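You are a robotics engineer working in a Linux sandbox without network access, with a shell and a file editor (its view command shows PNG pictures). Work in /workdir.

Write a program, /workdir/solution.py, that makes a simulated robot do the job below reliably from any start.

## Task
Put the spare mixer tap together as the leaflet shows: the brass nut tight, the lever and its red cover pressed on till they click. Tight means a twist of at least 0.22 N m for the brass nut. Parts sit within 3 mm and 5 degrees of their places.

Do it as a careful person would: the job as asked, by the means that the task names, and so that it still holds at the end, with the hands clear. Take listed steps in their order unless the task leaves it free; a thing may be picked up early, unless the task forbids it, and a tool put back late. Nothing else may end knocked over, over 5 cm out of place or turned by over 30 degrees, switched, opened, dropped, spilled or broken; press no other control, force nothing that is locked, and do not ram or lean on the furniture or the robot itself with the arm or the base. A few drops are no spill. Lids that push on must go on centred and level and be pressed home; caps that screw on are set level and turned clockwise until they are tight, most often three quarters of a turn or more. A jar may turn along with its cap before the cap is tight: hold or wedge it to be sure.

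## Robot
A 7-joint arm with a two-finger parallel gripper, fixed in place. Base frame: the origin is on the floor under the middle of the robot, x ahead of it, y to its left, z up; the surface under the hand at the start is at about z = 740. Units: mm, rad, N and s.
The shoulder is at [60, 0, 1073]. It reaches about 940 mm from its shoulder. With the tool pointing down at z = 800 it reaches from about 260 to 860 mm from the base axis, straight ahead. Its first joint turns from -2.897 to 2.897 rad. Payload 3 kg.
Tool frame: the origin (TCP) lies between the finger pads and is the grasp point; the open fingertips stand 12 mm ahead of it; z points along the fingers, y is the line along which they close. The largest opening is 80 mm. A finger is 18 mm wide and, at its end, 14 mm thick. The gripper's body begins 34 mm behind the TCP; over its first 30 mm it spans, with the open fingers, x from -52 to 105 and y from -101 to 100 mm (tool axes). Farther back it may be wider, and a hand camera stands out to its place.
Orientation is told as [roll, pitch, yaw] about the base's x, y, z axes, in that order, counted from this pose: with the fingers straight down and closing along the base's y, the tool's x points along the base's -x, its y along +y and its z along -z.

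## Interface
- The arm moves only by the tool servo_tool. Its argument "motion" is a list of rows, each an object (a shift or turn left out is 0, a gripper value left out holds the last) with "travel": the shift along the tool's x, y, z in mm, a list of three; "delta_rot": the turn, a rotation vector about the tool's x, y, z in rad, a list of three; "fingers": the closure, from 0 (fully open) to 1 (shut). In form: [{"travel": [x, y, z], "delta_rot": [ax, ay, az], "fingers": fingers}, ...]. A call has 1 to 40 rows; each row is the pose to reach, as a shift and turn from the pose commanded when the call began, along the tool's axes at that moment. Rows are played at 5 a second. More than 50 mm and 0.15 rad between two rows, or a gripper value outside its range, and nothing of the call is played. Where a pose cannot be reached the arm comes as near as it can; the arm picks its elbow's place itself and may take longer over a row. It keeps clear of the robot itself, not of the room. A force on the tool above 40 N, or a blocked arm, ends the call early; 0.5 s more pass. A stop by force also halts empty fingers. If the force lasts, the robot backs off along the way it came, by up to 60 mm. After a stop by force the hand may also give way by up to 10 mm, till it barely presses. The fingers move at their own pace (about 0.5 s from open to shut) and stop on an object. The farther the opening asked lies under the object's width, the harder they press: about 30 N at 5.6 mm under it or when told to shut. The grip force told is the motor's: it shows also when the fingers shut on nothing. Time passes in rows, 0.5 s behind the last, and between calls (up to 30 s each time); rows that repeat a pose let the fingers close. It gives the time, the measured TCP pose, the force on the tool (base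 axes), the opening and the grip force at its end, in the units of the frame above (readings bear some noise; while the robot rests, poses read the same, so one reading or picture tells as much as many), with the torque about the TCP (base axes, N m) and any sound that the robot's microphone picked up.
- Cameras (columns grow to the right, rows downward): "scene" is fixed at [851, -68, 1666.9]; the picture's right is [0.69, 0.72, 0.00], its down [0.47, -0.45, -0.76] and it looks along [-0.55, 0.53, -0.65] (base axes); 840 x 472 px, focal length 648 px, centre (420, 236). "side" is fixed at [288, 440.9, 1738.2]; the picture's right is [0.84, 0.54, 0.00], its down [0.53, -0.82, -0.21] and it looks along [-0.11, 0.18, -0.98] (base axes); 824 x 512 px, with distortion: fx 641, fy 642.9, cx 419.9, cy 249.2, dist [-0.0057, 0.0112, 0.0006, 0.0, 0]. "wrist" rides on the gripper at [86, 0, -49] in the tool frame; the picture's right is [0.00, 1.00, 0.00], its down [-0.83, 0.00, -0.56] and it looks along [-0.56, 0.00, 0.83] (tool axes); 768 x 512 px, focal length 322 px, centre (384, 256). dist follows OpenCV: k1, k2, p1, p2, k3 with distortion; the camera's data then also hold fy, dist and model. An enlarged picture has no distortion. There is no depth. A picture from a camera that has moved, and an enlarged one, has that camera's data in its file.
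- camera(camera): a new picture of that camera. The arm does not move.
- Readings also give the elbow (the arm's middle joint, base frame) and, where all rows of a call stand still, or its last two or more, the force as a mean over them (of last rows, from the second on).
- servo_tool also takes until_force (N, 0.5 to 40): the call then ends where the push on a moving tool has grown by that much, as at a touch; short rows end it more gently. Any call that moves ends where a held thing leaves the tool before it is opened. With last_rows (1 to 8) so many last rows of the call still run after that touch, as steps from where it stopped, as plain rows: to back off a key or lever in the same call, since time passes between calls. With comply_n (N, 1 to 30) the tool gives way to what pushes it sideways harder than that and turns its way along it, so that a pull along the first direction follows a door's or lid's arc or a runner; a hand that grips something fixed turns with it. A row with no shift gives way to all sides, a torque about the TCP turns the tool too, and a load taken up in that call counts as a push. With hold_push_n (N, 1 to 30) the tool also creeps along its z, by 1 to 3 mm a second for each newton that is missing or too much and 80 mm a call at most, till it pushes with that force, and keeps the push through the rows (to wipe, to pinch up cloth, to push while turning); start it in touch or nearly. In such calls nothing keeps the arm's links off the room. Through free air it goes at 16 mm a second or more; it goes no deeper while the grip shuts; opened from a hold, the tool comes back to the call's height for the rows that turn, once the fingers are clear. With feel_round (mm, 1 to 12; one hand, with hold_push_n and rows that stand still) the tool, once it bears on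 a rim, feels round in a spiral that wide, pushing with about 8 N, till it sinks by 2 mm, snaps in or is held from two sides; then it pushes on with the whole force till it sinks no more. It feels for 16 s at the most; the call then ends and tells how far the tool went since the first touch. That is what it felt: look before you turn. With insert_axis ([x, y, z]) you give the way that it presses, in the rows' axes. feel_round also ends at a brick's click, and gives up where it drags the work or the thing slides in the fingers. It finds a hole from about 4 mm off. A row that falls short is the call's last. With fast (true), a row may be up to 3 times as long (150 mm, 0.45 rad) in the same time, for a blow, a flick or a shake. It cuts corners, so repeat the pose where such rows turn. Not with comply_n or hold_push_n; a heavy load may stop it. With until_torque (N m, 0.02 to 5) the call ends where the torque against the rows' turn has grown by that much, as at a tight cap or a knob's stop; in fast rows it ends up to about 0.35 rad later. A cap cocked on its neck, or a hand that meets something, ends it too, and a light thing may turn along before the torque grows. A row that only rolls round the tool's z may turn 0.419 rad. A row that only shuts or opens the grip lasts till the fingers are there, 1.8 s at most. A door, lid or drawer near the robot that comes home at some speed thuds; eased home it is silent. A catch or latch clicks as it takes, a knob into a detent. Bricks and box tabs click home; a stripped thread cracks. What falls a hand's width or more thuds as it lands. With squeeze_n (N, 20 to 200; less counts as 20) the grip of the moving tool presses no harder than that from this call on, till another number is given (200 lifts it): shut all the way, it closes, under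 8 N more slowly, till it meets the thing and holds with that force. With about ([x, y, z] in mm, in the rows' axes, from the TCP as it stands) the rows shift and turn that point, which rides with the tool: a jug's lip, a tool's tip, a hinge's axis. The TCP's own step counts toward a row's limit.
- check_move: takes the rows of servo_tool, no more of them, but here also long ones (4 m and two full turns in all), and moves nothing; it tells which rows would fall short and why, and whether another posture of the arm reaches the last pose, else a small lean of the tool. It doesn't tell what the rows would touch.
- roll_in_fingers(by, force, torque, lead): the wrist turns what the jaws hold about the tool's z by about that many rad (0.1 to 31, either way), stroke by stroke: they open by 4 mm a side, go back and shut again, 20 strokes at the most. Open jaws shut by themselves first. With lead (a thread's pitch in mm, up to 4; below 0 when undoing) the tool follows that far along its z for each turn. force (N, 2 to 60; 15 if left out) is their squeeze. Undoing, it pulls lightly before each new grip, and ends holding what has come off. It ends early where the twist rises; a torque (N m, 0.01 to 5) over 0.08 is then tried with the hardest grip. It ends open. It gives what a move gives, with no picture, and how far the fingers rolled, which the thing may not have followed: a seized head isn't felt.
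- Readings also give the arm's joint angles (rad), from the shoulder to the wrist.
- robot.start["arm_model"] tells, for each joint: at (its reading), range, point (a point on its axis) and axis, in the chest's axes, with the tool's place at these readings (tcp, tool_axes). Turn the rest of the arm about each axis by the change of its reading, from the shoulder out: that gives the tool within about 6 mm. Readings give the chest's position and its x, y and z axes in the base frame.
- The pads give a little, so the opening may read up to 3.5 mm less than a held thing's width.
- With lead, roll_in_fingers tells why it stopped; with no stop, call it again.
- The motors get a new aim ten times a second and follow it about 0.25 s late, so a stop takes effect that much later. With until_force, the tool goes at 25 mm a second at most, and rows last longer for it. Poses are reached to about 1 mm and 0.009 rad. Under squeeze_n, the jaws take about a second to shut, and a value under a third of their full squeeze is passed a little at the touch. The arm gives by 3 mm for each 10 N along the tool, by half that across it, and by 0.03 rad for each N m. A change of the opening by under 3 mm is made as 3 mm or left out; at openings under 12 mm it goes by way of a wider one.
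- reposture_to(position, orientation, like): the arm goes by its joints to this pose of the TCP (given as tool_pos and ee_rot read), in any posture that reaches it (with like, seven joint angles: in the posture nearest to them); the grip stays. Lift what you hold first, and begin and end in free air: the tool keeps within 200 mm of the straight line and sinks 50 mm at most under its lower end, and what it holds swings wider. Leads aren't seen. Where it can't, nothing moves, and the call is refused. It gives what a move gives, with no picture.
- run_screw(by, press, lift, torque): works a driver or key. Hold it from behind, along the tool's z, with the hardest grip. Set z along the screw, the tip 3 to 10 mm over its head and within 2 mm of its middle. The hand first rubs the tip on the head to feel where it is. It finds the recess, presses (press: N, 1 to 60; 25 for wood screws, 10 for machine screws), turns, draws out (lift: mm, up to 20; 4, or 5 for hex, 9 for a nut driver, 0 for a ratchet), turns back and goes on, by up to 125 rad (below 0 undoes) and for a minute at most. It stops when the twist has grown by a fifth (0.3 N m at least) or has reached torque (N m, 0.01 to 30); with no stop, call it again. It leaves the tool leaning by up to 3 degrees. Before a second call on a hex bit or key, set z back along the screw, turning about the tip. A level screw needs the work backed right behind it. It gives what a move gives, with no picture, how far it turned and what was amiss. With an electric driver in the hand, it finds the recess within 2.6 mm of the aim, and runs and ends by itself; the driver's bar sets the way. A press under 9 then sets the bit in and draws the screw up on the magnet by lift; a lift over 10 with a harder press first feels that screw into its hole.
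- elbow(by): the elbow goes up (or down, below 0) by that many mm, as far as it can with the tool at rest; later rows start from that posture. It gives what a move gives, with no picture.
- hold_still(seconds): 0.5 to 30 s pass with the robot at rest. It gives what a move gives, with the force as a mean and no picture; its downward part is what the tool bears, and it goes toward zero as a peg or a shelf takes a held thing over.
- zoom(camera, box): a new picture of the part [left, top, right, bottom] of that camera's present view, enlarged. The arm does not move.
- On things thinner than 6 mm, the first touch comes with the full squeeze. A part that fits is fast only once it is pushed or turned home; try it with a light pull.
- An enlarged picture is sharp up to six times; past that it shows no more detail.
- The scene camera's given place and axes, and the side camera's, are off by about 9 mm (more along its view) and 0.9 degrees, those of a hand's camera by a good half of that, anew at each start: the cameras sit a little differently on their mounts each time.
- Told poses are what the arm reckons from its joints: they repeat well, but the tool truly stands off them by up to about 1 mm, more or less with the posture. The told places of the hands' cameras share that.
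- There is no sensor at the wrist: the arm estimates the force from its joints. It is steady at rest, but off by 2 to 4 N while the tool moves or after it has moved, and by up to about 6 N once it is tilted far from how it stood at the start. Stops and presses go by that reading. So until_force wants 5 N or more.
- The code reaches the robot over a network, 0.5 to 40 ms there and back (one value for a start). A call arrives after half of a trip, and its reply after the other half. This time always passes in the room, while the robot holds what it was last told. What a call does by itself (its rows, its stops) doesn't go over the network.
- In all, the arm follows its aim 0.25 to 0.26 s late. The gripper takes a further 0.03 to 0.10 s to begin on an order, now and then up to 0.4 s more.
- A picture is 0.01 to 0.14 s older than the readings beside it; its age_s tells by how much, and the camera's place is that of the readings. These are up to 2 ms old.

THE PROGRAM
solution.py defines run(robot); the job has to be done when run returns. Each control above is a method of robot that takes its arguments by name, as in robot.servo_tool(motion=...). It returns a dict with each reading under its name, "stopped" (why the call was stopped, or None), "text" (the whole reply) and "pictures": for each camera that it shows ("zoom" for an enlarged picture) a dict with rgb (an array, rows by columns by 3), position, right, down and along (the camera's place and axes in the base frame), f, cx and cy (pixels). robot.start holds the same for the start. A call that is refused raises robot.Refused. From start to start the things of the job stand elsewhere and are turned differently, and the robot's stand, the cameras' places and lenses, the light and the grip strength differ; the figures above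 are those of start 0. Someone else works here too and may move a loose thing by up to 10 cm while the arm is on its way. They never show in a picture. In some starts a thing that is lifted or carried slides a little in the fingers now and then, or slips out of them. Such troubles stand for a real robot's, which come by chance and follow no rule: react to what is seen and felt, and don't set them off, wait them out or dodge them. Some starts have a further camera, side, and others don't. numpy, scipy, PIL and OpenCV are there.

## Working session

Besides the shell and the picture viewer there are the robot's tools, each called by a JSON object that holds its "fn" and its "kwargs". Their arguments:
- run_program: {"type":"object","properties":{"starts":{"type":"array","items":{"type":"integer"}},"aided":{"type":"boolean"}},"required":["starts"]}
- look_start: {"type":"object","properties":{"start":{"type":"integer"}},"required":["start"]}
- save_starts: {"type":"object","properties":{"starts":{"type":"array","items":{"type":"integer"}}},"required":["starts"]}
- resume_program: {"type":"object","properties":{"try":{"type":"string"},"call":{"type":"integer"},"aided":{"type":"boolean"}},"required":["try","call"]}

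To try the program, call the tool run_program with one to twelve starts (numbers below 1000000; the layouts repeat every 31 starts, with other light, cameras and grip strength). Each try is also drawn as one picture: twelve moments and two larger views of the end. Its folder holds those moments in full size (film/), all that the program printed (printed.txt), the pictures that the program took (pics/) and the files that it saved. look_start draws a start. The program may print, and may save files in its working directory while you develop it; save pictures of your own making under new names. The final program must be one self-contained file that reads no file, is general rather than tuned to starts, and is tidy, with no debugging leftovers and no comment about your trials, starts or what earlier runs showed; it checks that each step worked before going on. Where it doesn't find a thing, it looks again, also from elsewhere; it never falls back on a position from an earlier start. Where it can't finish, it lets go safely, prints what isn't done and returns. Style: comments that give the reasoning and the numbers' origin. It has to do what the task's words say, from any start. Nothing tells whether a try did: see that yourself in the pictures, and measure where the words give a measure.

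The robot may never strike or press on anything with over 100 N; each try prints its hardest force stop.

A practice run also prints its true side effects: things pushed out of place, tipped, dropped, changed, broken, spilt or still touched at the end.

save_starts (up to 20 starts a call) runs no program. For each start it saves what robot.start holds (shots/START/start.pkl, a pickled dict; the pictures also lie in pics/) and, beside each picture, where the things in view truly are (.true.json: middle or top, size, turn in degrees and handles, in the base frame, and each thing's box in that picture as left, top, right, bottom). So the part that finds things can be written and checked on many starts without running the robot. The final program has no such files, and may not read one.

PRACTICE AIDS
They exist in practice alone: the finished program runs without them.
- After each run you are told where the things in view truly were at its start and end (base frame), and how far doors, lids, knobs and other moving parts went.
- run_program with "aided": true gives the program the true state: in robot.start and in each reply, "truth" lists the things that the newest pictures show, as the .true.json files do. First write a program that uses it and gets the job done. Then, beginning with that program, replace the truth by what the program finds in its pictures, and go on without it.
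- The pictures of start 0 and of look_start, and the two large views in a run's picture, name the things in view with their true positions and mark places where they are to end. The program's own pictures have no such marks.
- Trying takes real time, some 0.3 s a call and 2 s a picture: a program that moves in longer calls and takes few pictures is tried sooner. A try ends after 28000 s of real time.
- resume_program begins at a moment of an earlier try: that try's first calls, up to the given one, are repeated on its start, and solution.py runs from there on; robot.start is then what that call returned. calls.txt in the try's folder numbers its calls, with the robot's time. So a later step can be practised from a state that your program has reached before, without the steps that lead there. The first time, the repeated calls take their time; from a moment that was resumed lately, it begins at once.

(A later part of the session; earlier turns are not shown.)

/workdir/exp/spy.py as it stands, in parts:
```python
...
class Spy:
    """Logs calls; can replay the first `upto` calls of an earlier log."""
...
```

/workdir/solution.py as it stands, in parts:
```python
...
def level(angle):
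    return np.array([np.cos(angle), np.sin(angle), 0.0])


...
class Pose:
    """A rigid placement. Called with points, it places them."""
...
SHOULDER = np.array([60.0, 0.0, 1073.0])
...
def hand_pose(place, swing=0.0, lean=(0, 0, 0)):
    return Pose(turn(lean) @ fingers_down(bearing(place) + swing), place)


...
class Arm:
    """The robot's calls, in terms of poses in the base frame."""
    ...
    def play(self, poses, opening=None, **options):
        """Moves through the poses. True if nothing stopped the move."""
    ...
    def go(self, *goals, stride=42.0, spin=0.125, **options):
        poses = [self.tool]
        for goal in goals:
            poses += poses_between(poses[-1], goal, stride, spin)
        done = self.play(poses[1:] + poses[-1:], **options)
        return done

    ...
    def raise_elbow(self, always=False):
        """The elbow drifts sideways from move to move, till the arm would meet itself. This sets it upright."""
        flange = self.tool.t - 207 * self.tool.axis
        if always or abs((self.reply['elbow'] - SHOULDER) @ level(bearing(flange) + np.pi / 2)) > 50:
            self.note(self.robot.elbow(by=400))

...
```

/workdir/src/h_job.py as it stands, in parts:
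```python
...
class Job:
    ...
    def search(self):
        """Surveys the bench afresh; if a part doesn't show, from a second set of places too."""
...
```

{"fn": "run_program", "kwargs": {"starts": [5]}}

```text
start 5: the program ran to its end; ended at 19 s after 14 calls; force stops 0; side effects: none; picture: runs/019_start5/film.png
truly, at the start (base frame, mm): base seal middle [38.0, 566.0, 762.0], turned 6.0 degrees; plinth ring middle [431.0, 748.0, 747.0], turned 177.0 degrees; slip ring middle [28.0, 655.0, 762.0], turned 6.0 degrees; swivel spout middle [232.0, 473.0, 771.0], turned 171.0 degrees; slip ring middle [19.0, 745.0, 762.0], turned 6.0 degrees; tap cartridge middle [518.0, 614.0, 774.0], turned -94.0 degrees; dome cover middle [448.0, 587.0, 758.0], turned -81.0 degrees; brass nut middle [287.0, 784.0, 748.0], turned 81.0 degrees; spare tap lever middle [262.0, 704.0, 758.0], turned 11.0 degrees; screw cover middle [372.0, 705.0, 746.0], turned 15.0 degrees; rail knob middle [-205.0, 578.0, 752.0], turned 0.0 degrees; rail knob middle [-145.0, 578.0, 752.0], turned 0.0 degrees
truly, at the end (base frame, mm): base seal middle [38.0, 566.0, 762.0], turned 6.0 degrees; plinth ring middle [431.0, 748.0, 747.0], turned 177.0 degrees; slip ring middle [28.0, 655.0, 762.0], turned 6.0 degrees; swivel spout middle [232.0, 473.0, 771.0], turned 171.0 degrees; slip ring middle [19.0, 745.0, 762.0], turned 6.0 degrees; tap cartridge middle [518.0, 614.0, 774.0], turned -94.0 degrees; dome cover middle [448.0, 587.0, 758.0], turned -81.0 degrees; brass nut middle [287.0, 784.0, 748.0], turned 81.0 degrees; spare tap lever middle [262.0, 704.0, 758.0], turned 11.0 degrees; screw cover middle [372.0, 705.0, 746.0], turned 15.0 degrees
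can: row 4 (row 4: the arm would meet the robot's body; short by 27.0 mm and 0.07 rad)"]
2.0 [-256.   166.4 1146.7] [1.511, -1.045, 0.796, 2.426, 0.668, 1.588, -0.656] [-12.8, -240.8, 1281.1] None ["rm can: row 1 (row 1: the arm would meet the robot's body; short by 12.0 mm and 0.035 rad)"]
2.1 [-256.   166.4 1146.7] [1.511, -1.045, 0.796, 2.426, 0.668, 1.588, -0.656] [-12.8, -240.8, 1281.1] None ["rm can: row 1 (row 1: the arm would meet the robot's body; short by 12.0 mm and 0.035 rad)"]
2.2 [-255.7  166.3 1145.4] [1.513, -1.045, 0.796, 2.429, 0.67, 1.585, -0.656] [-12.8, -240.8, 1281.1] None ["rm can: row 1 (row 1: the arm would meet the robot's body; short by 12.0 mm and 0.017 rad)"]
1.3 [-255.7  166.3 1145.6] [1.513, -1.045, 0.796, 2.428, 0.67, 1.585, -0.656] [-12.8, -240.8, 1281.1] None ["rm can: row 1 (row 1: the arm would meet the robot's body; short by 12.0 mm and 0.035 rad)"]
=============================================================================================================================================================================================================================================================================================================================================================================================================================================================================================================================================================================================================================================================================================================================================================================================================================================================================================================================================================================================================================================================================================================================================================================================================================================================================================================================================================================================================================================================================================================================================================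===================================================================================================
```

```bash
cd /workdir; cut -c1-260 runs/019_start5/printed.txt | grep -v '^====='
```

```text
start [-192.1  362.8 1139.4] [1.066, -0.654, 0.906, 2.25, 0.511, 1.365, 1.744] [-69.9, -101.9, 1354.9] None []
(2.7, 400, 1140) [-301.5  171.4 1140.1] [1.45, -0.967, 0.909, 2.332, 0.707, 1.545, -0.644] [-31.8, -221.9, 1293.9] None []
(2.95, 260, 1180) [-248.3   97.5 1162.1] [1.691, -1.154, 0.723, 2.456, 0.653, 1.691, -0.71] [37.1, -267.9, 1258.0] None ["rm can: row 4 (row 4: the arm would meet the robot's body; short by 17.0 mm and 0.017 rad)"]
(2.9, 170, 1210) [-248.4   97.7 1162. ] [1.689, -1.15, 0.723, 2.454, 0.651, 1.693, -0.71] [37.1, -267.9, 1258.0] None [" arm can: row 1 (row 1: the arm would meet the robot's body; short by 15.0 mm and 0.0 rad)"]
(2.2, 170, 1210) [-248.4   97.7 1162. ] [1.689, -1.15, 0.723, 2.454, 0.651, 1.693, -0.71] [37.1, -267.9, 1258.0] None ["rm can: row 1 (row 1: the arm would meet the robot's body; short by 14.0 mm and 0.035 rad)"]
(1.4, 170, 1210) [-248.4   97.7 1162. ] [1.689, -1.15, 0.723, 2.454, 0.651, 1.693, -0.71] [37.1, -267.9, 1258.0] None ["rm can: row 1 (row 1: the arm would meet the robot's body; short by 16.0 mm and 0.052 rad)"]
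(1.2, 450, 1120) [-248.4   97.7 1162. ] [1.689, -1.15, 0.723, 2.454, 0.651, 1.693, -0.71] [37.1, -267.9, 1258.0] None ["rm can: row 1 (row 1: the arm would meet the robot's body; short by 12.0 mm and 0.035 rad)"]
elbow [-248.3   97.7 1161.5] [2.461, -0.791, 0.281, 2.508, 0.199, 1.41, -0.208] [177.0, -124.0, 1352.2] None ['out of reach, approached as far as the arm can: row 1']
1.7 [-248.4   97.3 1161.8] [2.459, -0.791, 0.281, 2.508, 0.201, 1.412, -0.209] [177.0, -124.0, 1352.2] None ["rm can: row 1 (row 1: the arm would meet the robot's body; short by 11.0 mm and 0.035 rad)"]
1.8 [-249.    98.3 1161.9] [2.457, -0.789, 0.281, 2.506, 0.199, 1.41, -0.209] [176.1, -124.0, 1352.0] None ["rm can: row 1 (row 1: the arm would meet the robot's body; short by 10.0 mm and 0.017 rad)"]
1.9 [-256.1  166.7 1146.7] [1.511, -1.044, 0.796, 2.426, 0.668, 1.588, -0.654] [-13.0, -240.0, 1282.0] None ["arm can: row 4 (row 4: the arm would meet the robot's body; short by 27.0 mm and 0.07 rad)"]
2.0 [-256.   166.4 1146.7] [1.511, -1.045, 0.796, 2.426, 0.668, 1.588, -0.656] [-12.8, -240.8, 1281.1] None ["rm can: row 1 (row 1: the arm would meet the robot's body; short by 12.0 mm and 0.035 rad)"]
2.1 [-256.   166.4 1146.7] [1.511, -1.045, 0.796, 2.426, 0.668, 1.588, -0.656] [-12.8, -240.8, 1281.1] None ["rm can: row 1 (row 1: the arm would meet the robot's body; short by 12.0 mm and 0.035 rad)"]
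2.2 [-255.7  166.3 1145.4] [1.513, -1.045, 0.796, 2.429, 0.67, 1.585, -0.656] [-12.8, -240.8, 1281.1] None ["rm can: row 1 (row 1: the arm would meet the robot's body; short by 12.0 mm and 0.017 rad)"]
1.3 [-255.7  166.3 1145.6] [1.513, -1.045, 0.796, 2.428, 0.67, 1.585, -0.656] [-12.8, -240.8, 1281.1] None ["rm can: row 1 (row 1: the arm would meet the robot's body; short by 12.0 mm and 0.035 rad)"]
```

```bash
cd /workdir; cat > exp/e11.py <<'E'

def run(robot):
    spy = Spy(robot); spy.quiet = True
    arm = Arm(spy)
    def tell(n): print(n, arm.tool.t, arm.reply['joint angles'], arm.reply['elbow'], arm.stopped, [l[-90:] for l in arm.reply['text'].split('\n') if 'short' in l or 'reach' in l])
    tell('start')
    MAST = np.array([-164, 170, 0.])
    arm.go(hand_pose(MAST - X * 165 + Z * 1180)); tell('west')
    R = arm.tool.R
    for a0 in (3.2, 4.0, 4.8, 5.6):
        arm.play([Pose(R, MAST + level(a) * 165 + Z * 1210) for a in np.arange(a0, a0 + .79, 0.2)]); tell(a0)
    arm.go(hand_pose(SHOULDER * X + level(1.2) * 450 + Z * 1120)); tell('out')
    arm.raise_elbow(True); tell('elbow')
    for r in (450, 686):
      for b in (1.7, 1.8, 1.9, 2.0, 2.1, 2.2, 1.3):
        arm.go(hand_pose(SHOULDER * X + level(b) * r + Z * 1080)); tell((r, b))
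        arm.raise_elbow()
    print('=' * 1600)
E
cat src/[a-h]_*.py exp/spy.py exp/e11.py | grep -v '#DBG' > solution.py
```

```text
(no output)
```

{"fn": "run_program", "kwargs": {"starts": [5]}}

```text
start 5: the program ran to its end; ended at 43 s after 24 calls; force stops 0; side effects: none; picture: runs/020_start5/film.png
truly, at the start (base frame, mm): base seal middle [38.0, 566.0, 762.0], turned 6.0 degrees; plinth ring middle [431.0, 748.0, 747.0], turned 177.0 degrees; slip ring middle [28.0, 655.0, 762.0], turned 6.0 degrees; swivel spout middle [232.0, 473.0, 771.0], turned 171.0 degrees; slip ring middle [19.0, 745.0, 762.0], turned 6.0 degrees; tap cartridge middle [518.0, 614.0, 774.0], turned -94.0 degrees; dome cover middle [448.0, 587.0, 758.0], turned -81.0 degrees; brass nut middle [287.0, 784.0, 748.0], turned 81.0 degrees; spare tap lever middle [262.0, 704.0, 758.0], turned 11.0 degrees; screw cover middle [372.0, 705.0, 746.0], turned 15.0 degrees; rail knob middle [-205.0, 578.0, 752.0], turned 0.0 degrees; rail knob middle [-145.0, 578.0, 752.0], turned 0.0 degrees
truly, at the end (base frame, mm): base seal middle [38.0, 566.0, 762.0], turned 6.0 degrees; plinth ring middle [431.0, 748.0, 747.0], turned 177.0 degrees; slip ring middle [28.0, 655.0, 762.0], turned 6.0 degrees; swivel spout middle [232.0, 473.0, 771.0], turned 171.0 degrees; slip ring middle [19.0, 745.0, 762.0], turned 6.0 degrees; tap cartridge middle [518.0, 614.0, 774.0], turned -94.0 degrees; dome cover middle [448.0, 587.0, 758.0], turned -81.0 degrees; brass nut middle [287.0, 784.0, 748.0], turned 81.0 degrees; spare tap lever middle [262.0, 704.0, 758.0], turned 11.0 degrees; screw cover middle [372.0, 705.0, 746.0], turned 15.0 degrees; tap leaflet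 middle [230.0, 937.0, 873.0], turned 0.0 degrees; tap parts board middle [-16.0, 651.0, 766.0], turned 6.0 degrees
9.1] [2.091, -0.41, -0.731, 2.367, -0.298, 1.107, 0.239] [141.9, -33.1, 1387.0] None []
(686, 1.7) [ -28.1  680.5 1078.7] [2.04, 0.469, -0.435, 1.44, 0.195, 1.279, -0.108] [-3.9, 202.9, 1321.0] None []
(686, 1.8) [ -96.2  667.6 1081.3] [2.094, 0.452, -0.372, 1.449, 0.166, 1.269, -0.091] [-18.0, 195.0, 1323.9] None []
(686, 1.9) [-161.8  649.  1079.7] [2.14, 0.445, -0.304, 1.45, 0.138, 1.264, -0.079] [-31.0, 187.8, 1323.9] None []
(686, 2.0) [-225.2  623.9 1080. ] [2.124, 0.435, -0.157, 1.449, 0.072, 1.262, -0.044] [-37.9, 182.9, 1324.9] None []
(686, 2.1) [-285.8  592.3 1079.9] [2.117, 0.431, -0.023, 1.449, 0.007, 1.26, -0.007] [-46.1, 178.0, 1325.9] None []
(686, 2.2) [-344.2  554.4 1080.1] [2.054, 0.436, 0.185, 1.45, -0.084, 1.262, 0.049] [-50.0, 175.9, 1325.0] None []
(686, 1.3) [ 244.5  661.  1079.4] [1.438, 0.442, -0.176, 1.443, 0.082, 1.269, -0.047] [101.9, 203.9, 1323.9] None []
=========================================================================================================================================================================================================================================================================================================================================================================================================================================================================================================================================================================================================================================================================================================================================================================================================================================================================================================================================================================================================================================================================================================================================================================================================================================================================================================================================================================================================================================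=======================================================================================================================================================================================================================
```

```bash
cd /workdir; cut -c1-260 runs/020_start5/printed.txt | grep -v '^====='
```

```text
start [-192.1  362.8 1139.4] [1.066, -0.654, 0.906, 2.25, 0.511, 1.365, 1.744] [-69.9, -101.9, 1354.9] None []
west [-328.6  170.3 1180.1] [1.602, -0.737, 0.841, 2.199, 0.527, 1.496, -0.475] [4.2, -172.9, 1343.9] None []
3.2 [-294.5   69.2 1209.8] [1.798, -0.974, 0.721, 2.264, 0.583, 1.686, -0.393] [58.1, -232.9, 1302.0] None []
4.0 [-182.2    5.8 1210.8] [2.009, -1.295, 0.508, 2.461, 0.515, 1.899, -0.391] [144.0, -274.9, 1228.1] None []
4.8 [ -59.4   42.8 1210.5] [2.065, -1.466, 0.209, 2.602, 0.236, 1.993, -0.546] [189.9, -277.0, 1187.0] None []
5.6 [   1.   156.1 1210.5] [2.028, -1.258, -0.038, 2.595, -0.042, 1.808, -0.724] [184.2, -246.2, 1249.2] None []
out [ 224.5  418.9 1122. ] [1.459, -0.344, -0.237, 2.295, -0.086, 1.178, 0.072] [75.9, -33.1, 1398.1] None []
elbow [ 224.2  419.1 1121.7] [1.459, -0.344, -0.236, 2.295, -0.086, 1.176, 0.072] [75.9, -33.1, 1398.1] None ['out of reach, approached as far as the arm can: row 1']
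(450, 1.7) [   1.5  446.6 1080.7] [1.696, -0.3, 0.003, 2.37, 0.003, 1.07, 0.003] [62.2, -13.8, 1399.1] None []
(450, 1.8) [ -41.7  438.2 1079.6] [1.78, -0.3, 0.017, 2.374, 0.005, 1.068, -0.007] [62.2, -13.8, 1399.1] None []
(450, 1.9) [ -85.9  426.  1079.9] [1.822, -0.298, 0.075, 2.37, 0.024, 1.07, -0.019] [58.2, -16.1, 1398.9] None []
(450, 2.0) [-126.5  408.5 1080.1] [1.997, -0.302, 0.003, 2.375, 0.0, 1.068, 0.002] [66.0, -13.9, 1398.9] None []
(450, 2.1) [-168.3  388.5 1080.3] [2.737, -0.363, -0.588, 2.365, -0.229, 1.091, 0.178] [122.1, 23.0, 1393.2] None []
(450, 2.2) [-168.1  388.6 1080.2] [2.737, -0.363, -0.588, 2.365, -0.227, 1.091, 0.178] [122.1, 23.0, 1393.2] None ["rm can: row 1 (row 1: the arm would meet the robot's body; short by 22.0 mm and 0.052 rad)"]
(450, 1.3) [ 181.   432.8 1079.1] [2.091, -0.41, -0.731, 2.367, -0.298, 1.107, 0.239] [141.9, -33.1, 1387.0] None []
(686, 1.7) [ -28.1  680.5 1078.7] [2.04, 0.469, -0.435, 1.44, 0.195, 1.279, -0.108] [-3.9, 202.9, 1321.0] None []
(686, 1.8) [ -96.2  667.6 1081.3] [2.094, 0.452, -0.372, 1.449, 0.166, 1.269, -0.091] [-18.0, 195.0, 1323.9] None []
(686, 1.9) [-161.8  649.  1079.7] [2.14, 0.445, -0.304, 1.45, 0.138, 1.264, -0.079] [-31.0, 187.8, 1323.9] None []
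(686, 2.0) [-225.2  623.9 1080. ] [2.124, 0.435, -0.157, 1.449, 0.072, 1.262, -0.044] [-37.9, 182.9, 1324.9] None []
(686, 2.1) [-285.8  592.3 1079.9] [2.117, 0.431, -0.023, 1.449, 0.007, 1.26, -0.007] [-46.1, 178.0, 1325.9] None []
(686, 2.2) [-344.2  554.4 1080.1] [2.054, 0.436, 0.185, 1.45, -0.084, 1.262, 0.049] [-50.0, 175.9, 1325.0] None []
(686, 1.3) [ 244.5  661.  1079.4] [1.438, 0.442, -0.176, 1.443, 0.082, 1.269, -0.047] [101.9, 203.9, 1323.9] None []
```

```bash
cd /workdir; grep -n -E '=====|TROUBLE|Stopped|REFUSED' runs/015_start41/printed.txt | cut -c1-200 | head -40; grep -n -B6 -A8 'above 40\|force on the tool rose\|over 40' runs/015_start41/printed.txt | cut -c1-280 | head -60
```

```text
42:===== 0 base seal mount [-23.9   0.   14. ] 25
72:TROUBLE the base seal slipped in the fingers
83:===== 1 plinth ring [456.03 502.75 740.  ] [ 0.39  0.   14.06] 74.5
105:===== 1 plinth ring mount [ 0.   0.  14.5] 74.5
140:===== 2 slip ring mount [0.  0.  9.5] 72.2
173:===== 3 dome cover [430.41 521.92 740.  ] [ 0.15  0.36 23.06] 73.4
196:===== 3 cartridge [181.46 443.69 740.  ] [ 0.2   0.26 49.43] 39.1
217:===== 3 red cover [ 45.57 439.76 740.  ] [ 0.04  0.33 15.43] 33.8
244:===== 3 spout mount [ 0.  0. 48.] 71
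281:===== 4 slip ring mount [0.  0.  9.5] 72.2
340:===== 5 cartridge mount [ 0.  0. 48.] 39.1
383:===== 6 brass nut mount [ 0.  0. 16.] 65.7
472:===== 7 dome cover mount [ 0.  0. 26.] 73.4
509:===== 8 lever mount [ 0.  0. 18.] 59
557:===== 9 red cover mount [ 0.  0. 14.] 33.8
562:TROUBLE the red cover isn't where it was
582:Stopped: the hand finds no way to take the red cover. Not done: red cover.
```

```bash
cd /workdir; grep -n -E 'left the tool' runs/0{09,1[0-5]}*/printed.txt | cut -c1-220; tail -45 runs/015_start45/printed.txt | cut -c1-250
```

```text
runs/010_start3/printed.txt:178:  [89] t169.9 13 until_force=6.0 [556.6 -401.6 767.7] [0.0 -0.003 0.771] F[0.9 0.8 0.3] T[-0.02 0.01 -0.03] w0.0/0.1 stopped in row 5: the held thing left the tool; the commanded pose is n
runs/011_start0/printed.txt:422:  [211] t554.5 20  [231.5 613.5 922.9] [0.006 0.007 -1.218] F[2.3 -1.1 0.1] T[0.27 0.41 -0.04] w0.0/23.3 stopped in row 3: the held thing left the tool; the commanded pose is now the measu
runs/011_start0/printed.txt:457:  [230] t588.0 19  [231.0 612.6 922.3] [-0.011 0.022 1.316] F[1.5 0.8 -1.4] T[0.02 0.35 -0.06] w0.0/23.1 stopped in row 3: the held thing left the tool; the commanded pose is now the measu
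runs/011_start0/printed.txt:557:  [282] t667.5 19  [232.4 608.9 920.7] [-0.01 0.012 1.302] F[1.6 -0.9 -1.3] T[0.22 0.42 -0.15] w0.0/21.7 stopped in row 3: the held thing left the tool; the commanded pose is now the measu
runs/011_start0/printed.txt:587:  [298] t692.9 4  [230.8 617.6 921.4] [-0.005 0.009 1.313] F[4.7 -1.4 -0.6] T[0.2 0.64 0.0] w0.0/22.4 stopped in row 2: the held thing left the tool; the commanded pose is now the measured
runs/011_start0/printed.txt:643:  [327] t744.2 4  [231.0 617.4 922.0] [0.003 0.019 1.309] F[2.6 1.2 -1.6] T[0.07 0.46 -0.13] w0.0/23.3 stopped in row 2: the held thing left the tool; the commanded pose is now the measure
runs/011_start0/printed.txt:670:  [341] t767.5 4  [230.8 617.7 922.5] [0.0 0.011 1.304] F[2.7 1.7 -0.5] T[-0.02 0.52 -0.02] w0.0/23.4 stopped in row 2: the held thing left the tool; the commanded pose is now the measured
runs/011_start0/printed.txt:761:  [388] t841.8 4  [231.0 618.0 922.2] [0.003 0.009 1.314] F[2.1 1.4 -1.4] T[0.06 0.41 -0.01] w0.0/23.4 stopped in row 2: the held thing left the tool; the commanded pose is now the measure
runs/011_start0/printed.txt:788:  [402] t864.8 4  [231.2 617.8 918.9] [-0.002 0.007 1.311] F[1.9 0.4 -0.1] T[-0.02 0.45 -0.09] w0.0/23.5 stopped in row 2: the held thing left the tool; the commanded pose is now the measu
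runs/011_start0/printed.txt:892:  [457] t945.8 4  [231.0 618.7 921.9] [-0.007 0.01 1.309] F[1.3 0.7 -2.0] T[0.1 0.36 -0.09] w0.0/21.8 stopped in row 2: the held thing left the tool; the commanded pose is now the measured
runs/011_start1/printed.txt:432:  [218] t745.7 26  [181.1 617.0 922.6] [0.004 0.035 -0.948] F[-0.2 -0.5 -2.3] T[0.29 -0.15 -0.06] w0.0/22.6 stopped in row 3: the held thing left the tool; the commanded pose is now the me
runs/015_start41/printed.txt:70:  [36] t75.3 9 until_force=6.0 [255.1 676.0 868.1] [0.005 0.026 1.256] F[-0.9 0.7 0.4] T[0.22 -0.03 0.24] w0.0/25.8 stopped in row 7: the held thing left the tool; the commanded pose is no
runs/015_start42/printed.txt:329:  [164] t282.1 16  [492.5 270.5 838.6] [0.002 0.002 0.523] F[-0.1 1.1 -0.3] T[-0.01 0.07 0.12] w0.0/23.7 stopped in row 4: the held thing left the tool; the commanded pose is now the meas
runs/015_start42/printed.txt:385:  [192] t331.5 7 until_force=20 [493.2 271.1 773.2] [0.007 -0.002 0.524] F[0.4 -0.6 -0.8] T[-0.07 0.19 -0.11] w0.0/25.9 stopped in row 7: the held thing left the tool; the commanded pose 
runs/015_start45/printed.txt:438:  [237] t487.0 30  [505.5 -406.9 871.0] [0.005 0.004 -0.784] F[-0.1 -0.3 -2.1] T[-0.01 -0.16 -0.08] w0.0/34.4 stopped in row 5: the held thing left the tool; the commanded pose is now the
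 
 
 
 
 
 
 
 
 
 
 
 
 
 
 
 
 
 
 
 
 
 
 
 
 
 
 
 
 
 
 
 
 
 
 
 
 
 
 
 
 
 
 
 
```

```bash
cd /workdir; sed -n '216,243p;555,590p' runs/015_start41/printed.txt | cut -c1-330; echo; sed -n '425,470p' runs/015_start45/printed.txt | cut -c1-250
```

```text
      miss [-1.14 -1.26 -2.15] [-0.87 -0.49  2.  ]
===== 3 red cover [ 45.57 439.76 740.  ] [ 0.04  0.33 15.43] 33.8
  [112] t229.2 34  [196.4 808.9 806.9] [0.003 0.522 -1.707] F[-0.4 -0.9 -0.4] T[0.2 -0.07 0.06] w33.9/0.1 
      miss [ 1.32  0.51 -0.69] [-1.93 -2.37 -7.46]
  [113] pic
AGAIN red cover [200.77 837.15 740.59] [ 1.14 -0.42  0.59] [ 0. -0. -0.] 0.95 0.8352957367897034
  [114] t230.5 3  [196.3 815.0 794.9] [-0.005 0.524 -1.702] F[0.6 -0.1 -1.0] T[0.19 -0.12 0.1] w33.9/0.1 
      miss [-0.77 -0.4   0.31] [0.96 4.24 1.54]
  [115] t233.4 12 until_force=6.0 [200.2 836.5 758.4] [-0.005 0.524 -1.703] F[0.9 0.3 0.7] T[0.07 -0.06 0.28] w33.9/0.1 
      miss [0.4  0.28 0.19] [0.96 4.24 0.54]
  [116] t234.3 2 until_force=6.0 [200.4 837.7 756.7] [0.0 0.518 -1.7] F[-0.1 -0.7 3.1] T[0.04 0.0 0.22] w33.9/0.0 
      miss [ 0.41 -0.01  1.08] [-5.55  0.72  1.03]
  [117] t235.3 2 until_force=6.0 [200.4 837.7 756.7] [0.003 0.527 -1.697] F[-0.3 -1.1 5.5] T[0.01 0.0 0.18] w33.9/0.1 
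      miss [ 0.41 -0.01  1.08] [ 3.04 -3.01  2.53]
  [118] t236.2 2 until_force=6.0 [200.2 837.6 756.7] [0.003 0.529 -1.698] F[1.6 -1.6 6.9] T[0.0 0.01 0.19] w33.6/0.1 
      miss [ 0.21 -0.11  1.08] [ 5.02 -3.27  1.53]
  [119] t237.1 2 until_force=6.0 [200.3 837.6 756.5] [-0.006 0.523 -1.709] F[1.2 -2.6 7.4] T[0.1 0.02 0.18] w33.6/0.0 
      miss [ 0.31 -0.11  0.88] [ 0.1   5.23 -4.97]
  [120] t238.2 3 squeeze_n=60 [199.2 837.6 756.3] [0.0 0.52 -1.706] F[0.3 1.6 -0.1] T[-0.03 0.08 0.05] w18.3/0.0 stopped in row 1: the force on the tool passed its limit at 40 N (the readings are from after the stop); the commanded pose is now the measured one
  [121] t240.1 7 until_force=20 [198.5 837.9 772.4] [0.0 0.52 -1.706] F[0.4 0.6 -0.8] T[0.04 -0.01 -0.07] w18.9/0.0 
      miss [-0.7  0.3  0.1] [0. 0. 0.]
  [122] t246.8 31  [46.2 439.8 780.7] [0.003 0.522 2.43] F[-1.3 -1.0 -1.4] T[0.33 -0.08 0.2] w18.9/0.0 
      miss [ 1.4  -0.16 -0.6 ] [-0.92  2.91  4.56]
  [123] t250.0 13 until_force=6.0 [45.1 440.2 754.6] [0.003 0.522 2.43] F[-0.9 0.8 -1.1] T[0.12 -0.12 0.1] w18.9/0.0 stopped in row 13: FORCE
      miss [0.3  0.24 1.3 ] [-0.92  2.91  4.56]
  [124] t251.3 3  [45.1 440.2 754.6] [0.003 0.522 2.43] F[-1.0 0.9 -1.0] T[0.11 -0.12 0.11] w33.9/0.0 
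  [125] t253.4 8  [22.1 459.7 806.5] [0.003 0.522 2.43] F[-1.1 -0.7 -0.9] T[0.34 0.02 -0.14] w33.9/0.1 
      miss [-0.46 -0.17 -0.11] [0. 0. 0.]
  [297] t597.2 8  [280.3 669.3 953.8] [-0.002 -0.002 -3.14] F[0.3 0.4 -0.5] T[0.17 0.1 -0.08] w58.8/0.1 
      miss [0.58 0.42 0.1 ] [0. 0. 0.]
===== 9 red cover mount [ 0.  0. 14.] 33.8
  [298] t602.2 22  [45.2 439.0 815.2] [0.002 0.004 1.649] F[0.4 0.4 -0.6] T[0.25 -0.03 0.21] w33.9/0.1 
      miss [ 0.07 -1.29  0.91] [-4.14  1.69  5.89]
  [299] pic
AGAIN red cover [ 47.55 440.95 740.01] [1.72 0.96 0.01] [-0.  0. -0.] 0.03 0.0
TROUBLE the red cover isn't where it was
  [300] t606.3 17  [-43.1 597.4 1080.3] [0.001 0.0 1.74] F[0.1 0.2 -0.4] T[0.23 0.17 0.07] w79.5/0.0 
      miss [ 1.73  0.13 -0.02] [-0.17  0.99 -3.59]
  [301] pic
  [302] t608.5 8  [44.9 435.2 1079.5] [0.002 -0.003 1.601] F[-0.4 0.3 0.6] T[0.0 0.16 0.01] w79.5/0.0 
      miss [-0.22 -0.83 -0.79] [ 2.94  2.09 -2.59]
  [303] pic
  [304] t610.5 7  [195.2 415.2 1080.2] [0.003 0.004 1.251] F[0.0 0.2 -0.2] T[0.1 0.13 0.03] w79.5/0.1 
      miss [-0.19  0.69 -0.05] [-2.86  4.1  -2.59]
  [305] pic
  [306] t612.6 8  [260.1 614.2 1080.3] [-0.002 -0.004 1.251] F[0.2 -0.4 -0.6] T[0.06 -0.04 -0.05] w79.5/0.1 
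      miss [-0.79  0.14  0.03] [ 3.17 -3.15 -2.59]
  [307] pic
  [308] t615.4 11  [329.4 342.2 1080.3] [-0.002 0.0 0.91] F[0.1 -0.5 -0.7] T[0.18 0.3 0.01] w79.5/0.1 
      miss [ 0.18 -0.62  0.13] [-1.23 -1.58  6.41]
  [309] pic
  [310] t617.6 8  [497.5 418.4 1080.0] [0.003 0.002 0.758] F[-1.1 -0.1 0.8] T[-0.11 -0.28 0.11] w79.5/0.0 
      miss [ 0.33 -0.94 -0.12] [ 0.79  3.52 -5.59]
  [311] pic
FOUND red cover False (np.float64(1.04), array([197.36, 837.98, 739.4 ]), 0.0)
Stopped: the hand finds no way to take the red cover. Not done: red cover.
  [312] t627.1 2  [497.5 418.5 1079.9] [0.003 0.002 0.758] F[-1.0 0.1 0.7] T[-0.13 -0.27 0.1] w79.5/0.0 
      miss [-0.21  0.14 -0.2 ] [-0.61 -0.24 -1.34]
real 894.695573091507
 
 
 
 
 

  [230] t477.1 18  [504.6 -407.4 818.5] [0.003 0.002 -0.929] F[1.0 -1.1 1.4] T[0.21 0.08 0.07] w58.8/0.2 
      miss [-0.45  0.26  0.32] [ 3.4  -1.21  1.4 ]
  [231] pic
AGAIN lever [ 505.59 -406.64  740.4 ] [ 0.8  -0.06  0.4 ] [-0.   -0.    0.15] 0.62 0.8283156752586365
  [232] t478.5 3  [506.0 -407.8 802.9] [-0.004 0.002 -0.791] F[-0.5 -1.7 -0.2] T[0.33 -0.21 0.14] w58.8/0.0 
      miss [ 0.13 -0.1  -0.27] [-1.41  4.24 -9.61]
  [233] t481.4 12 until_force=6.0 [505.8 -408.2 761.8] [-0.004 -0.007 -0.773] F[-0.4 0.2 1.4] T[0.16 0.0 0.05] w58.8/0.0 
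      miss [-0.07 -0.5   0.63] [-7.76 -2.19  8.37]
  [234] t482.4 2 until_force=6.0 [506.2 -407.9 757.8] [0.005 0.002 -0.782] F[-0.7 0.3 1.0] T[0.05 -0.13 0.2] w58.8/0.2 
      miss [ 0.33 -0.2  -0.37] [ 4.96 -2.1  -0.62]
  [235] t483.7 3 squeeze_n=60 [506.2 -407.9 757.8] [0.005 0.002 -0.782] F[-0.5 0.6 1.0] T[0.02 -0.12 0.2] w41.8/44.7 
  [236] t485.6 7 until_force=20 [505.7 -407.8 773.7] [0.005 0.002 -0.782] F[0.5 0.0 -2.6] T[0.04 -0.15 -0.06] w41.8/44.6 
      miss [-0.5  0.1 -0.1] [0. 0. 0.]
  [237] t487.0 30  [505.5 -406.9 871.0] [0.005 0.004 -0.784] F[-0.1 -0.3 -2.1] T[-0.01 -0.16 -0.08] w0.0/34.4 stopped in row 5: the held thing left the tool; the commanded pose is now the measured one
      miss [-113.06 -376.76  -55.04] [    3.91     7.19 -2363.04]
TROUBLE the lever slipped in the fingers
  [238] t488.6 3  [505.7 -406.9 870.7] [0.005 0.005 -0.784] F[0.0 -0.2 -1.7] T[0.03 0.06 -0.11] w59.2/0.1 
  [239] t490.7 8  [505.7 -407.6 931.1] [0.005 0.005 -0.784] F[-0.9 0.2 -0.9] T[0.0 -0.17 -0.02] w59.2/0.1 
      miss [-0.   -0.28  0.4 ] [0. 0. 0.]
  [240] t494.3 15  [617.9 -29.4 982.1] [0.0 -0.003 -0.949] F[0.3 -1.3 -2.1] T[0.24 -0.06 -0.08] w80.0/0.2 
      miss [-0.66  0.74  0.06] [-2.44 -1.74  3.03]
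  [241] pic
  [242] t498.5 18  [618.6 -30.4 981.6] [0.0 0.002 0.841] F[-1.2 -0.6 0.4] T[0.16 -0.12 -0.03] w80.0/0.0 
      miss [ 0.05 -0.35 -0.4 ] [-1.5   1.33 -6.97]
  [243] pic
SEAT lever 2 [-0.   -0.06  0.75] [ 0.08 -0.03 -0.1 ] 0.14 0.2896198332309723
SEAT lever 2 [-5.51  1.45 13.21] [-3.87 -7.85  2.41] 0.2 0.3487553000450134
SEAT lever 2 [-5.83 -0.24  3.31] [ -0.61 -12.92  -2.33] 0.2 0.42273592948913574
SEAT lever 2 [-4.44 -0.5   3.45] [-6.53 -7.7   0.95] 0.2 0.42949727177619934
  [244] t504.3 20  [580.2 -313.5 1079.8] [0.0 0.005 -0.536] F[-1.0 0.6 0.1] T[-0.1 -0.03 0.14] w80.0/0.1 
      miss [ 0.84  0.13 -0.3 ] [2.57 4.29 6.03]
  [245] pic
  [246] t506.5 8  [461.6 -170.9 1079.4] [-0.004 -0.005 -0.41] F[-0.1 -1.5 -0.7] T[0.3 -0.13 0.07] w80.0/0.1 
      miss [ 0.13  0.74 -0.71] [-5.65 -3.01 -7.98]
  [247] pic
  [248] t509.4 11  [704.9 -34.7 1080.2] [-0.002 0.002 -0.047] F[0.4 -1.0 -1.7] T[0.11 0.02 -0.02] w80.0/0.0 
      miss [-0.46 -0.07  0.1 ] [-1.9   2.1   5.04]
  [249] pic
  [250] t511.6 8  [495.9 -23.1 1080.1] [0.0 -0.002 -0.056] F[0.7 -0.8 0.5] T[0.23 0.02 0.1] w80.0/0.1 
      miss [ 0.3   0.63 -0.03] [-0.11 -2.   -3.97]
  [251] pic
  [252] t513.6 7  [476.7 127.0 1080.5] [0.002 -0.001 0.299] F[0.5 -1.9 -0.5] T[0.2 0.02 -0.03] w80.0/0.1 
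      miss [-0.26  0.03  0.33] [ 2.21 -0.37  1.03]
  [253] pic
  [254] t515.8 8  [609.0 255.8 1079.9] [0.002 -0.002 0.435] F[-0.6 -1.6 0.7] T[0.25 -0.25 0.11] w80.0/0.1 
      miss [ 0.03 -0.11 -0.29] [ 2.66 -0.97 -2.96]
```

```bash
cd /workdir; python - <<'E'
import re,glob
for f in sorted(glob.glob('runs/01[1-5]*/printed.txt')+glob.glob('runs/009*/printed.txt')):
    cur=''; prev=''
    for l in open(f):
        if l.startswith('====='): cur=l.strip()[6:80]
        if 'squeeze_n=60' in l:
            F=[float(x) for x in re.search(r'F\[([^\]]*)\]',l).group(1).split()]; F0=[float(x) for x in re.search(r'F\[([^\]]*)\]',prev).group(1).split()]
            g=re.findall(r'\[([^\]]*)\]',l); w=re.search(r'w([0-9.]+)/([0-9.]+)',l).groups()
            lean=max(abs(float(x)) for x in g[2].split()[:2])
            if abs(F[2])>3.5 or abs(F0[2])>3.5 or lean>.05 or float(w[1])<20: print(f[5:17],cur,'|',g[1],'|',g[2],F0,F,w)
        if l.startswith('  [') and 'F[' in l: prev=l
E
```

```text
011_start0/p 0 spout [429.15 471.46 746.66] [-0.38 -0.05 41.06] 71 | 212.4 729.4 786.1 | -0.002 0.073 -1.567 [0.2, 1.4, 1.0] [0.3, 1.2, 0.6] ('54.2', '30.1')
011_start0/p 3 lever [130.37 384.81 740.  ] [-0.13 -1.01 40.53] 23.6 | 331.2 799.9 780.6 | 0.003 -0.394 1.403 [2.2, 0.7, -0.6] [1.9, 0.5, -0.4] ('6.8', '30.1')
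011_start0/p 3 cartridge [377.91 555.45 740.  ] [ 0.39  0.   48.06] 39.1 | 467.6 687.5 788.3 | -0.002 0.131 -3.14 [1.0, 0.0, -0.8] [1.1, 0.0, -0.9] ('22.0', '30.0')
011_start0/p 3 spout mount [ 0.  0. 48.] 71 | 418.3 463.6 794.5 | 0.002 0.274 -2.531 [3.5, -1.1, 0.8] [1.3, 0.6, 0.0] ('54.8', '30.3')
011_start1/p 3 spout [ -8.85 419.57 767.47] [-65.41  -4.96  43.68] 35.6 | -142.1 539.0 764.0 | -0.079 -0.108 1.696 [0.0, 0.5, 0.2] [0.2, 0.2, 0.6] ('18.2', '28.6')
011_start1/p 3 spout [-176.33  406.35  746.66] [-0.18 -1.4  60.49] 71 | -44.0 468.1 767.6 | -0.36 0.782 1.93 [-0.8, 2.6, -0.9] [-0.8, 2.5, -0.6] ('54.0', '29.1')
011_start1/p 3 red cover [383.6 432.3 740. ] [ 0.1   0.37 14.06] 33.8 | 230.4 783.0 754.7 | 0.0 -0.131 1.314 [-1.2, -0.4, -0.7] [-1.2, -0.4, -0.7] ('16.7', '29.0')
011_start1/p 3 spout mount [ 0.  0. 48.] 71 | -162.6 407.2 794.0 | 0.072 0.262 0.367 [-1.1, -0.1, -2.3] [-0.9, -0.6, -1.2] ('54.3', '29.2')
011_start6/p 1 spout [ 94.73 431.9  746.66] [-0.64  0.37 41.24] 71 | 224.8 486.1 787.9 | 0.133 0.029 2.497 [-0.9, 0.8, -0.6] [-1.0, 0.6, -0.7] ('54.5', '41.1')
011_start6/p 3 cartridge [477.26 431.14 740.  ] [ 0.37  0.1  48.06] 39.1 | 415.9 721.9 789.3 | -0.001 0.133 -2.884 [-1.5, -0.8, -1.4] [-1.4, -0.8, -1.4] ('21.8', '41.4')
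011_start6/p 3 red cover [587.59 362.29 740.  ] [ 0.29  0.17 15.43] 33.8 | 525.6 713.8 755.9 | -0.007 0.522 -2.622 [-1.8, -0.9, -0.9] [-2.2, -1.1, -1.3] ('16.8', '40.6')
011_start6/p 3 spout mount [ 0.  0. 48.] 71 | 106.8 430.1 795.0 | 0.007 0.265 -0.077 [-0.5, -0.3, -0.6] [-0.4, -1.0, -0.7] ('54.8', '41.0')
011_start9/p 1 plinth ring [385.26 455.86 740.18] [-0.19  0.71 14.24] 74.5 | 355.3 764.1 755.0 | -0.002 -0.262 1.836 [0.5, 1.5, 1.1] [1.4, 0.7, 0.3] ('57.4', '28.8')
011_start9/p 3 dome cover [385.26 455.86 740.  ] [ 0.24  0.31 21.06] 73.4 | 258.0 766.0 761.6 | 0.002 -0.131 0.925 [0.2, 0.7, -1.4] [0.2, 0.6, -1.4] ('57.0', '29.7')
011_start9/p 3 red cover [549.06 412.82 740.  ] [-0.71 -1.22 16.49] 33.8 | 537.7 726.5 756.5 | -0.005 0.788 -2.095 [-0.4, 0.7, -1.2] [0.8, 0.6, -0.9] ('17.2', '29.1')
013_start12/ 3 spout [355.65 331.91 770.94] [-59.56  -5.02  40.45] 35.6 | -159.3 561.5 766.8 | 0.066 -0.042 1.728 [1.2, -1.9, 5.0] [0.5, -0.5, 4.0] ('18.5', '29.6')
013_start12/ 3 spout [362.41 465.65 746.66] [ 0.54 -1.31 48.49] 71 | 369.5 377.2 770.4 | 0.374 0.752 1.513 [-0.2, -1.3, -0.2] [-0.5, -1.5, 0.0] ('54.9', '30.2')
013_start12/ 3 red cover [537.44 426.21 740.18] [ 0.1   0.73 14.24] 33.8 | 325.3 777.4 754.7 | 0.0 0.262 -1.7 [1.9, -1.4, 1.6] [1.0, -1.1, 1.1] ('16.9', '30.5')
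013_start12/ 3 spout mount [ 0.  0. 48.] 71 | 361.7 453.2 795.0 | 0.05 -0.269 1.41 [0.4, -1.3, 0.1] [0.5, -0.9, 0.1] ('54.9', '30.0')
013_start2/p 1 plinth ring [229.11 427.79 740.  ] [ 0.27  0.27 14.06] 74.5 | 165.5 793.4 754.3 | 0.0 0.133 -2.361 [-0.7, -0.7, -0.1] [-0.7, 0.8, -0.2] ('58.1', '41.8')
013_start2/p 3 spout [-22.95 437.03 767.47] [-50.38  -5.02  36.48] 35.6 | -137.5 593.7 764.9 | 0.054 0.03 1.771 [-0.6, -0.7, -1.1] [0.1, 0.4, -1.4] ('18.5', '41.8')
013_start2/p 3 spout [-95.52 411.13 746.66] [-0.18 -1.4  60.49] 71 | -58.8 487.4 768.1 | -0.335 0.768 1.96 [-1.1, 3.3, -0.8] [-0.3, 3.4, -1.0] ('54.1', '41.6')
013_start2/p 3 slip ring [229.09 427.8  741.51] [ 0.19  0.34 12.06] 72.2 | -18.7 795.2 772.3 | 0.005 0.129 -2.091 [0.1, 0.5, -0.5] [1.0, -1.3, -1.5] ('55.1', '42.2')
013_start2/p 3 spout mount [ 0.  0. 48.] 71 | -81.2 415.3 794.2 | -0.005 0.267 0.279 [0.1, 1.8, -0.6] [-0.5, 1.7, -0.6] ('54.7', '42.4')
013_start7/p 3 red cover [688.74 119.5  740.  ] [ 0.13  1.01 15.53] 33.8 | 772.4 467.4 756.3 | 0.001 0.389 -2.491 [0.5, 0.5, -0.9] [0.3, 0.5, -0.9] ('16.8', '30.8')
013_start7/p 3 spout mount [ 0.  0. 48.] 71 | 260.9 649.6 805.4 | 0.037 0.206 -1.803 [-0.5, 1.5, 1.2] [-0.8, 1.3, 0.1] ('54.8', '30.8')
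013_start8/p 3 red cover [530.42 433.94 740.18] [ 0.28  0.68 14.24] 33.8 | 292.2 795.6 754.4 | -0.003 -0.266 1.183 [1.5, 0.6, 1.5] [1.1, 0.4, 1.3] ('17.0', '29.6')
013_start8/p 3 spout mount [ 0.  0. 48.] 71 | -114.4 616.4 803.3 | -0.248 0.297 1.681 [0.8, -1.3, 2.3] [0.3, -0.9, 2.7] ('55.4', '28.9')
013_start8/p 3 spout mount [ 0.  0. 48.] 71 | 225.9 425.8 795.2 | -0.057 -0.265 0.174 [1.1, 0.1, 1.3] [0.7, 0.8, 2.5] ('54.7', '28.6')
015_start13/ 3 spout [ 46.29 503.28 770.73] [0.66 4.98 5.34] 71 | 275.6 768.5 771.2 | -0.028 -0.12 2.365 [-1.8, -0.4, 0.5] [-1.3, 0.1, 0.3] ('54.3', '30.3')
015_start13/ 3 spout [172.51 425.75 746.66] [ 0.37  1.37 54.49] 71 | 62.8 544.6 768.1 | -0.219 0.787 1.028 [0.6, -0.7, -0.4] [0.7, -1.3, -0.3] ('54.2', '30.2')
015_start13/ 3 slip ring [560.45 330.99 741.51] [ 0.27  0.27 12.06] 72.2 | 432.7 707.3 772.3 | -0.003 0.134 -3.14 [-0.3, 0.3, 0.5] [-0.2, 0.2, 0.5] ('54.6', '29.9')
015_start13/ 3 lever [724.67 103.87 740.  ] [ 0.37  0.1  19.06] 59 | 790.2 354.4 758.7 | 0.003 0.135 -2.974 [-0.5, 0.5, 0.0] [0.1, 1.2, 0.9] ('43.5', '30.4')
015_start13/ 3 spout mount [ 0.  0. 48.] 71 | 168.3 437.9 794.2 | -0.009 0.271 2.124 [-0.1, 1.3, -1.0] [0.1, 1.2, -0.5] ('54.9', '30.0')
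015_start35/ 3 spout mount [ 0.  0. 48.] 71 | 457.8 230.0 794.3 | 0.002 -0.272 1.701 [0.1, -1.6, 1.3] [0.0, -2.0, 1.3] ('54.7', '40.9')
015_start41/ 1 plinth ring [456.03 502.75 740.  ] [ 0.39  0.   14.06] 74.5 | 478.0 675.0 754.4 | 0.0 0.132 3.138 [-0.1, -0.7, 0.6] [-0.9, -0.4, 0.5] ('58.2', '32.9')
015_start41/ 3 dome cover [430.41 521.92 740.  ] [ 0.15  0.36 23.06] 73.4 | 380.9 735.9 762.5 | 0.0 0.133 -1.965 [-0.2, 0.4, 0.1] [-0.5, 0.6, 0.5] ('57.0', '32.6')
015_start41/ 3 cartridge [181.46 443.69 740.  ] [ 0.2   0.26 49.43] 39.1 | 272.6 833.0 790.0 | 0.003 0.522 -2.224 [-0.2, 0.4, 0.5] [0.3, 0.4, 1.7] ('21.9', '33.5')
015_start41/ 3 red cover [ 45.57 439.76 740.  ] [ 0.04  0.33 15.43] 33.8 | 199.2 837.6 756.3 | 0.0 0.52 -1.706 [1.2, -2.6, 7.4] [0.3, 1.6, -0.1] ('18.3', '0.0')
015_start41/ 3 spout mount [ 0.  0. 48.] 71 | -2.1 689.9 807.5 | -0.035 0.358 -1.712 [-0.1, -0.2, -0.2] [0.4, 0.2, -0.3] ('54.3', '33.2')
015_start42/ 3 spout mount [ 0.  0. 48.] 71 | 351.4 633.9 807.2 | -0.157 0.311 2.958 [-0.3, 0.6, -0.2] [-0.4, 0.2, 0.2] ('54.3', '33.7')
015_start45/ 3 lever [ 504.74 -406.73  740.  ] [-0.23 -0.23 28.43] 59 | 870.9 -232.8 768.9 | -0.004 -0.529 0.309 [-1.3, -0.7, -2.2] [-1.7, -0.1, -2.6] ('42.4', '45.0')
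015_start45/ 3 spout mount [ 0.  0. 48.] 71 | 645.2 196.6 808.3 | 0.066 0.342 0.609 [-0.6, -1.2, 0.7] [-1.0, -1.8, 2.6] ('54.8', '45.6')
```

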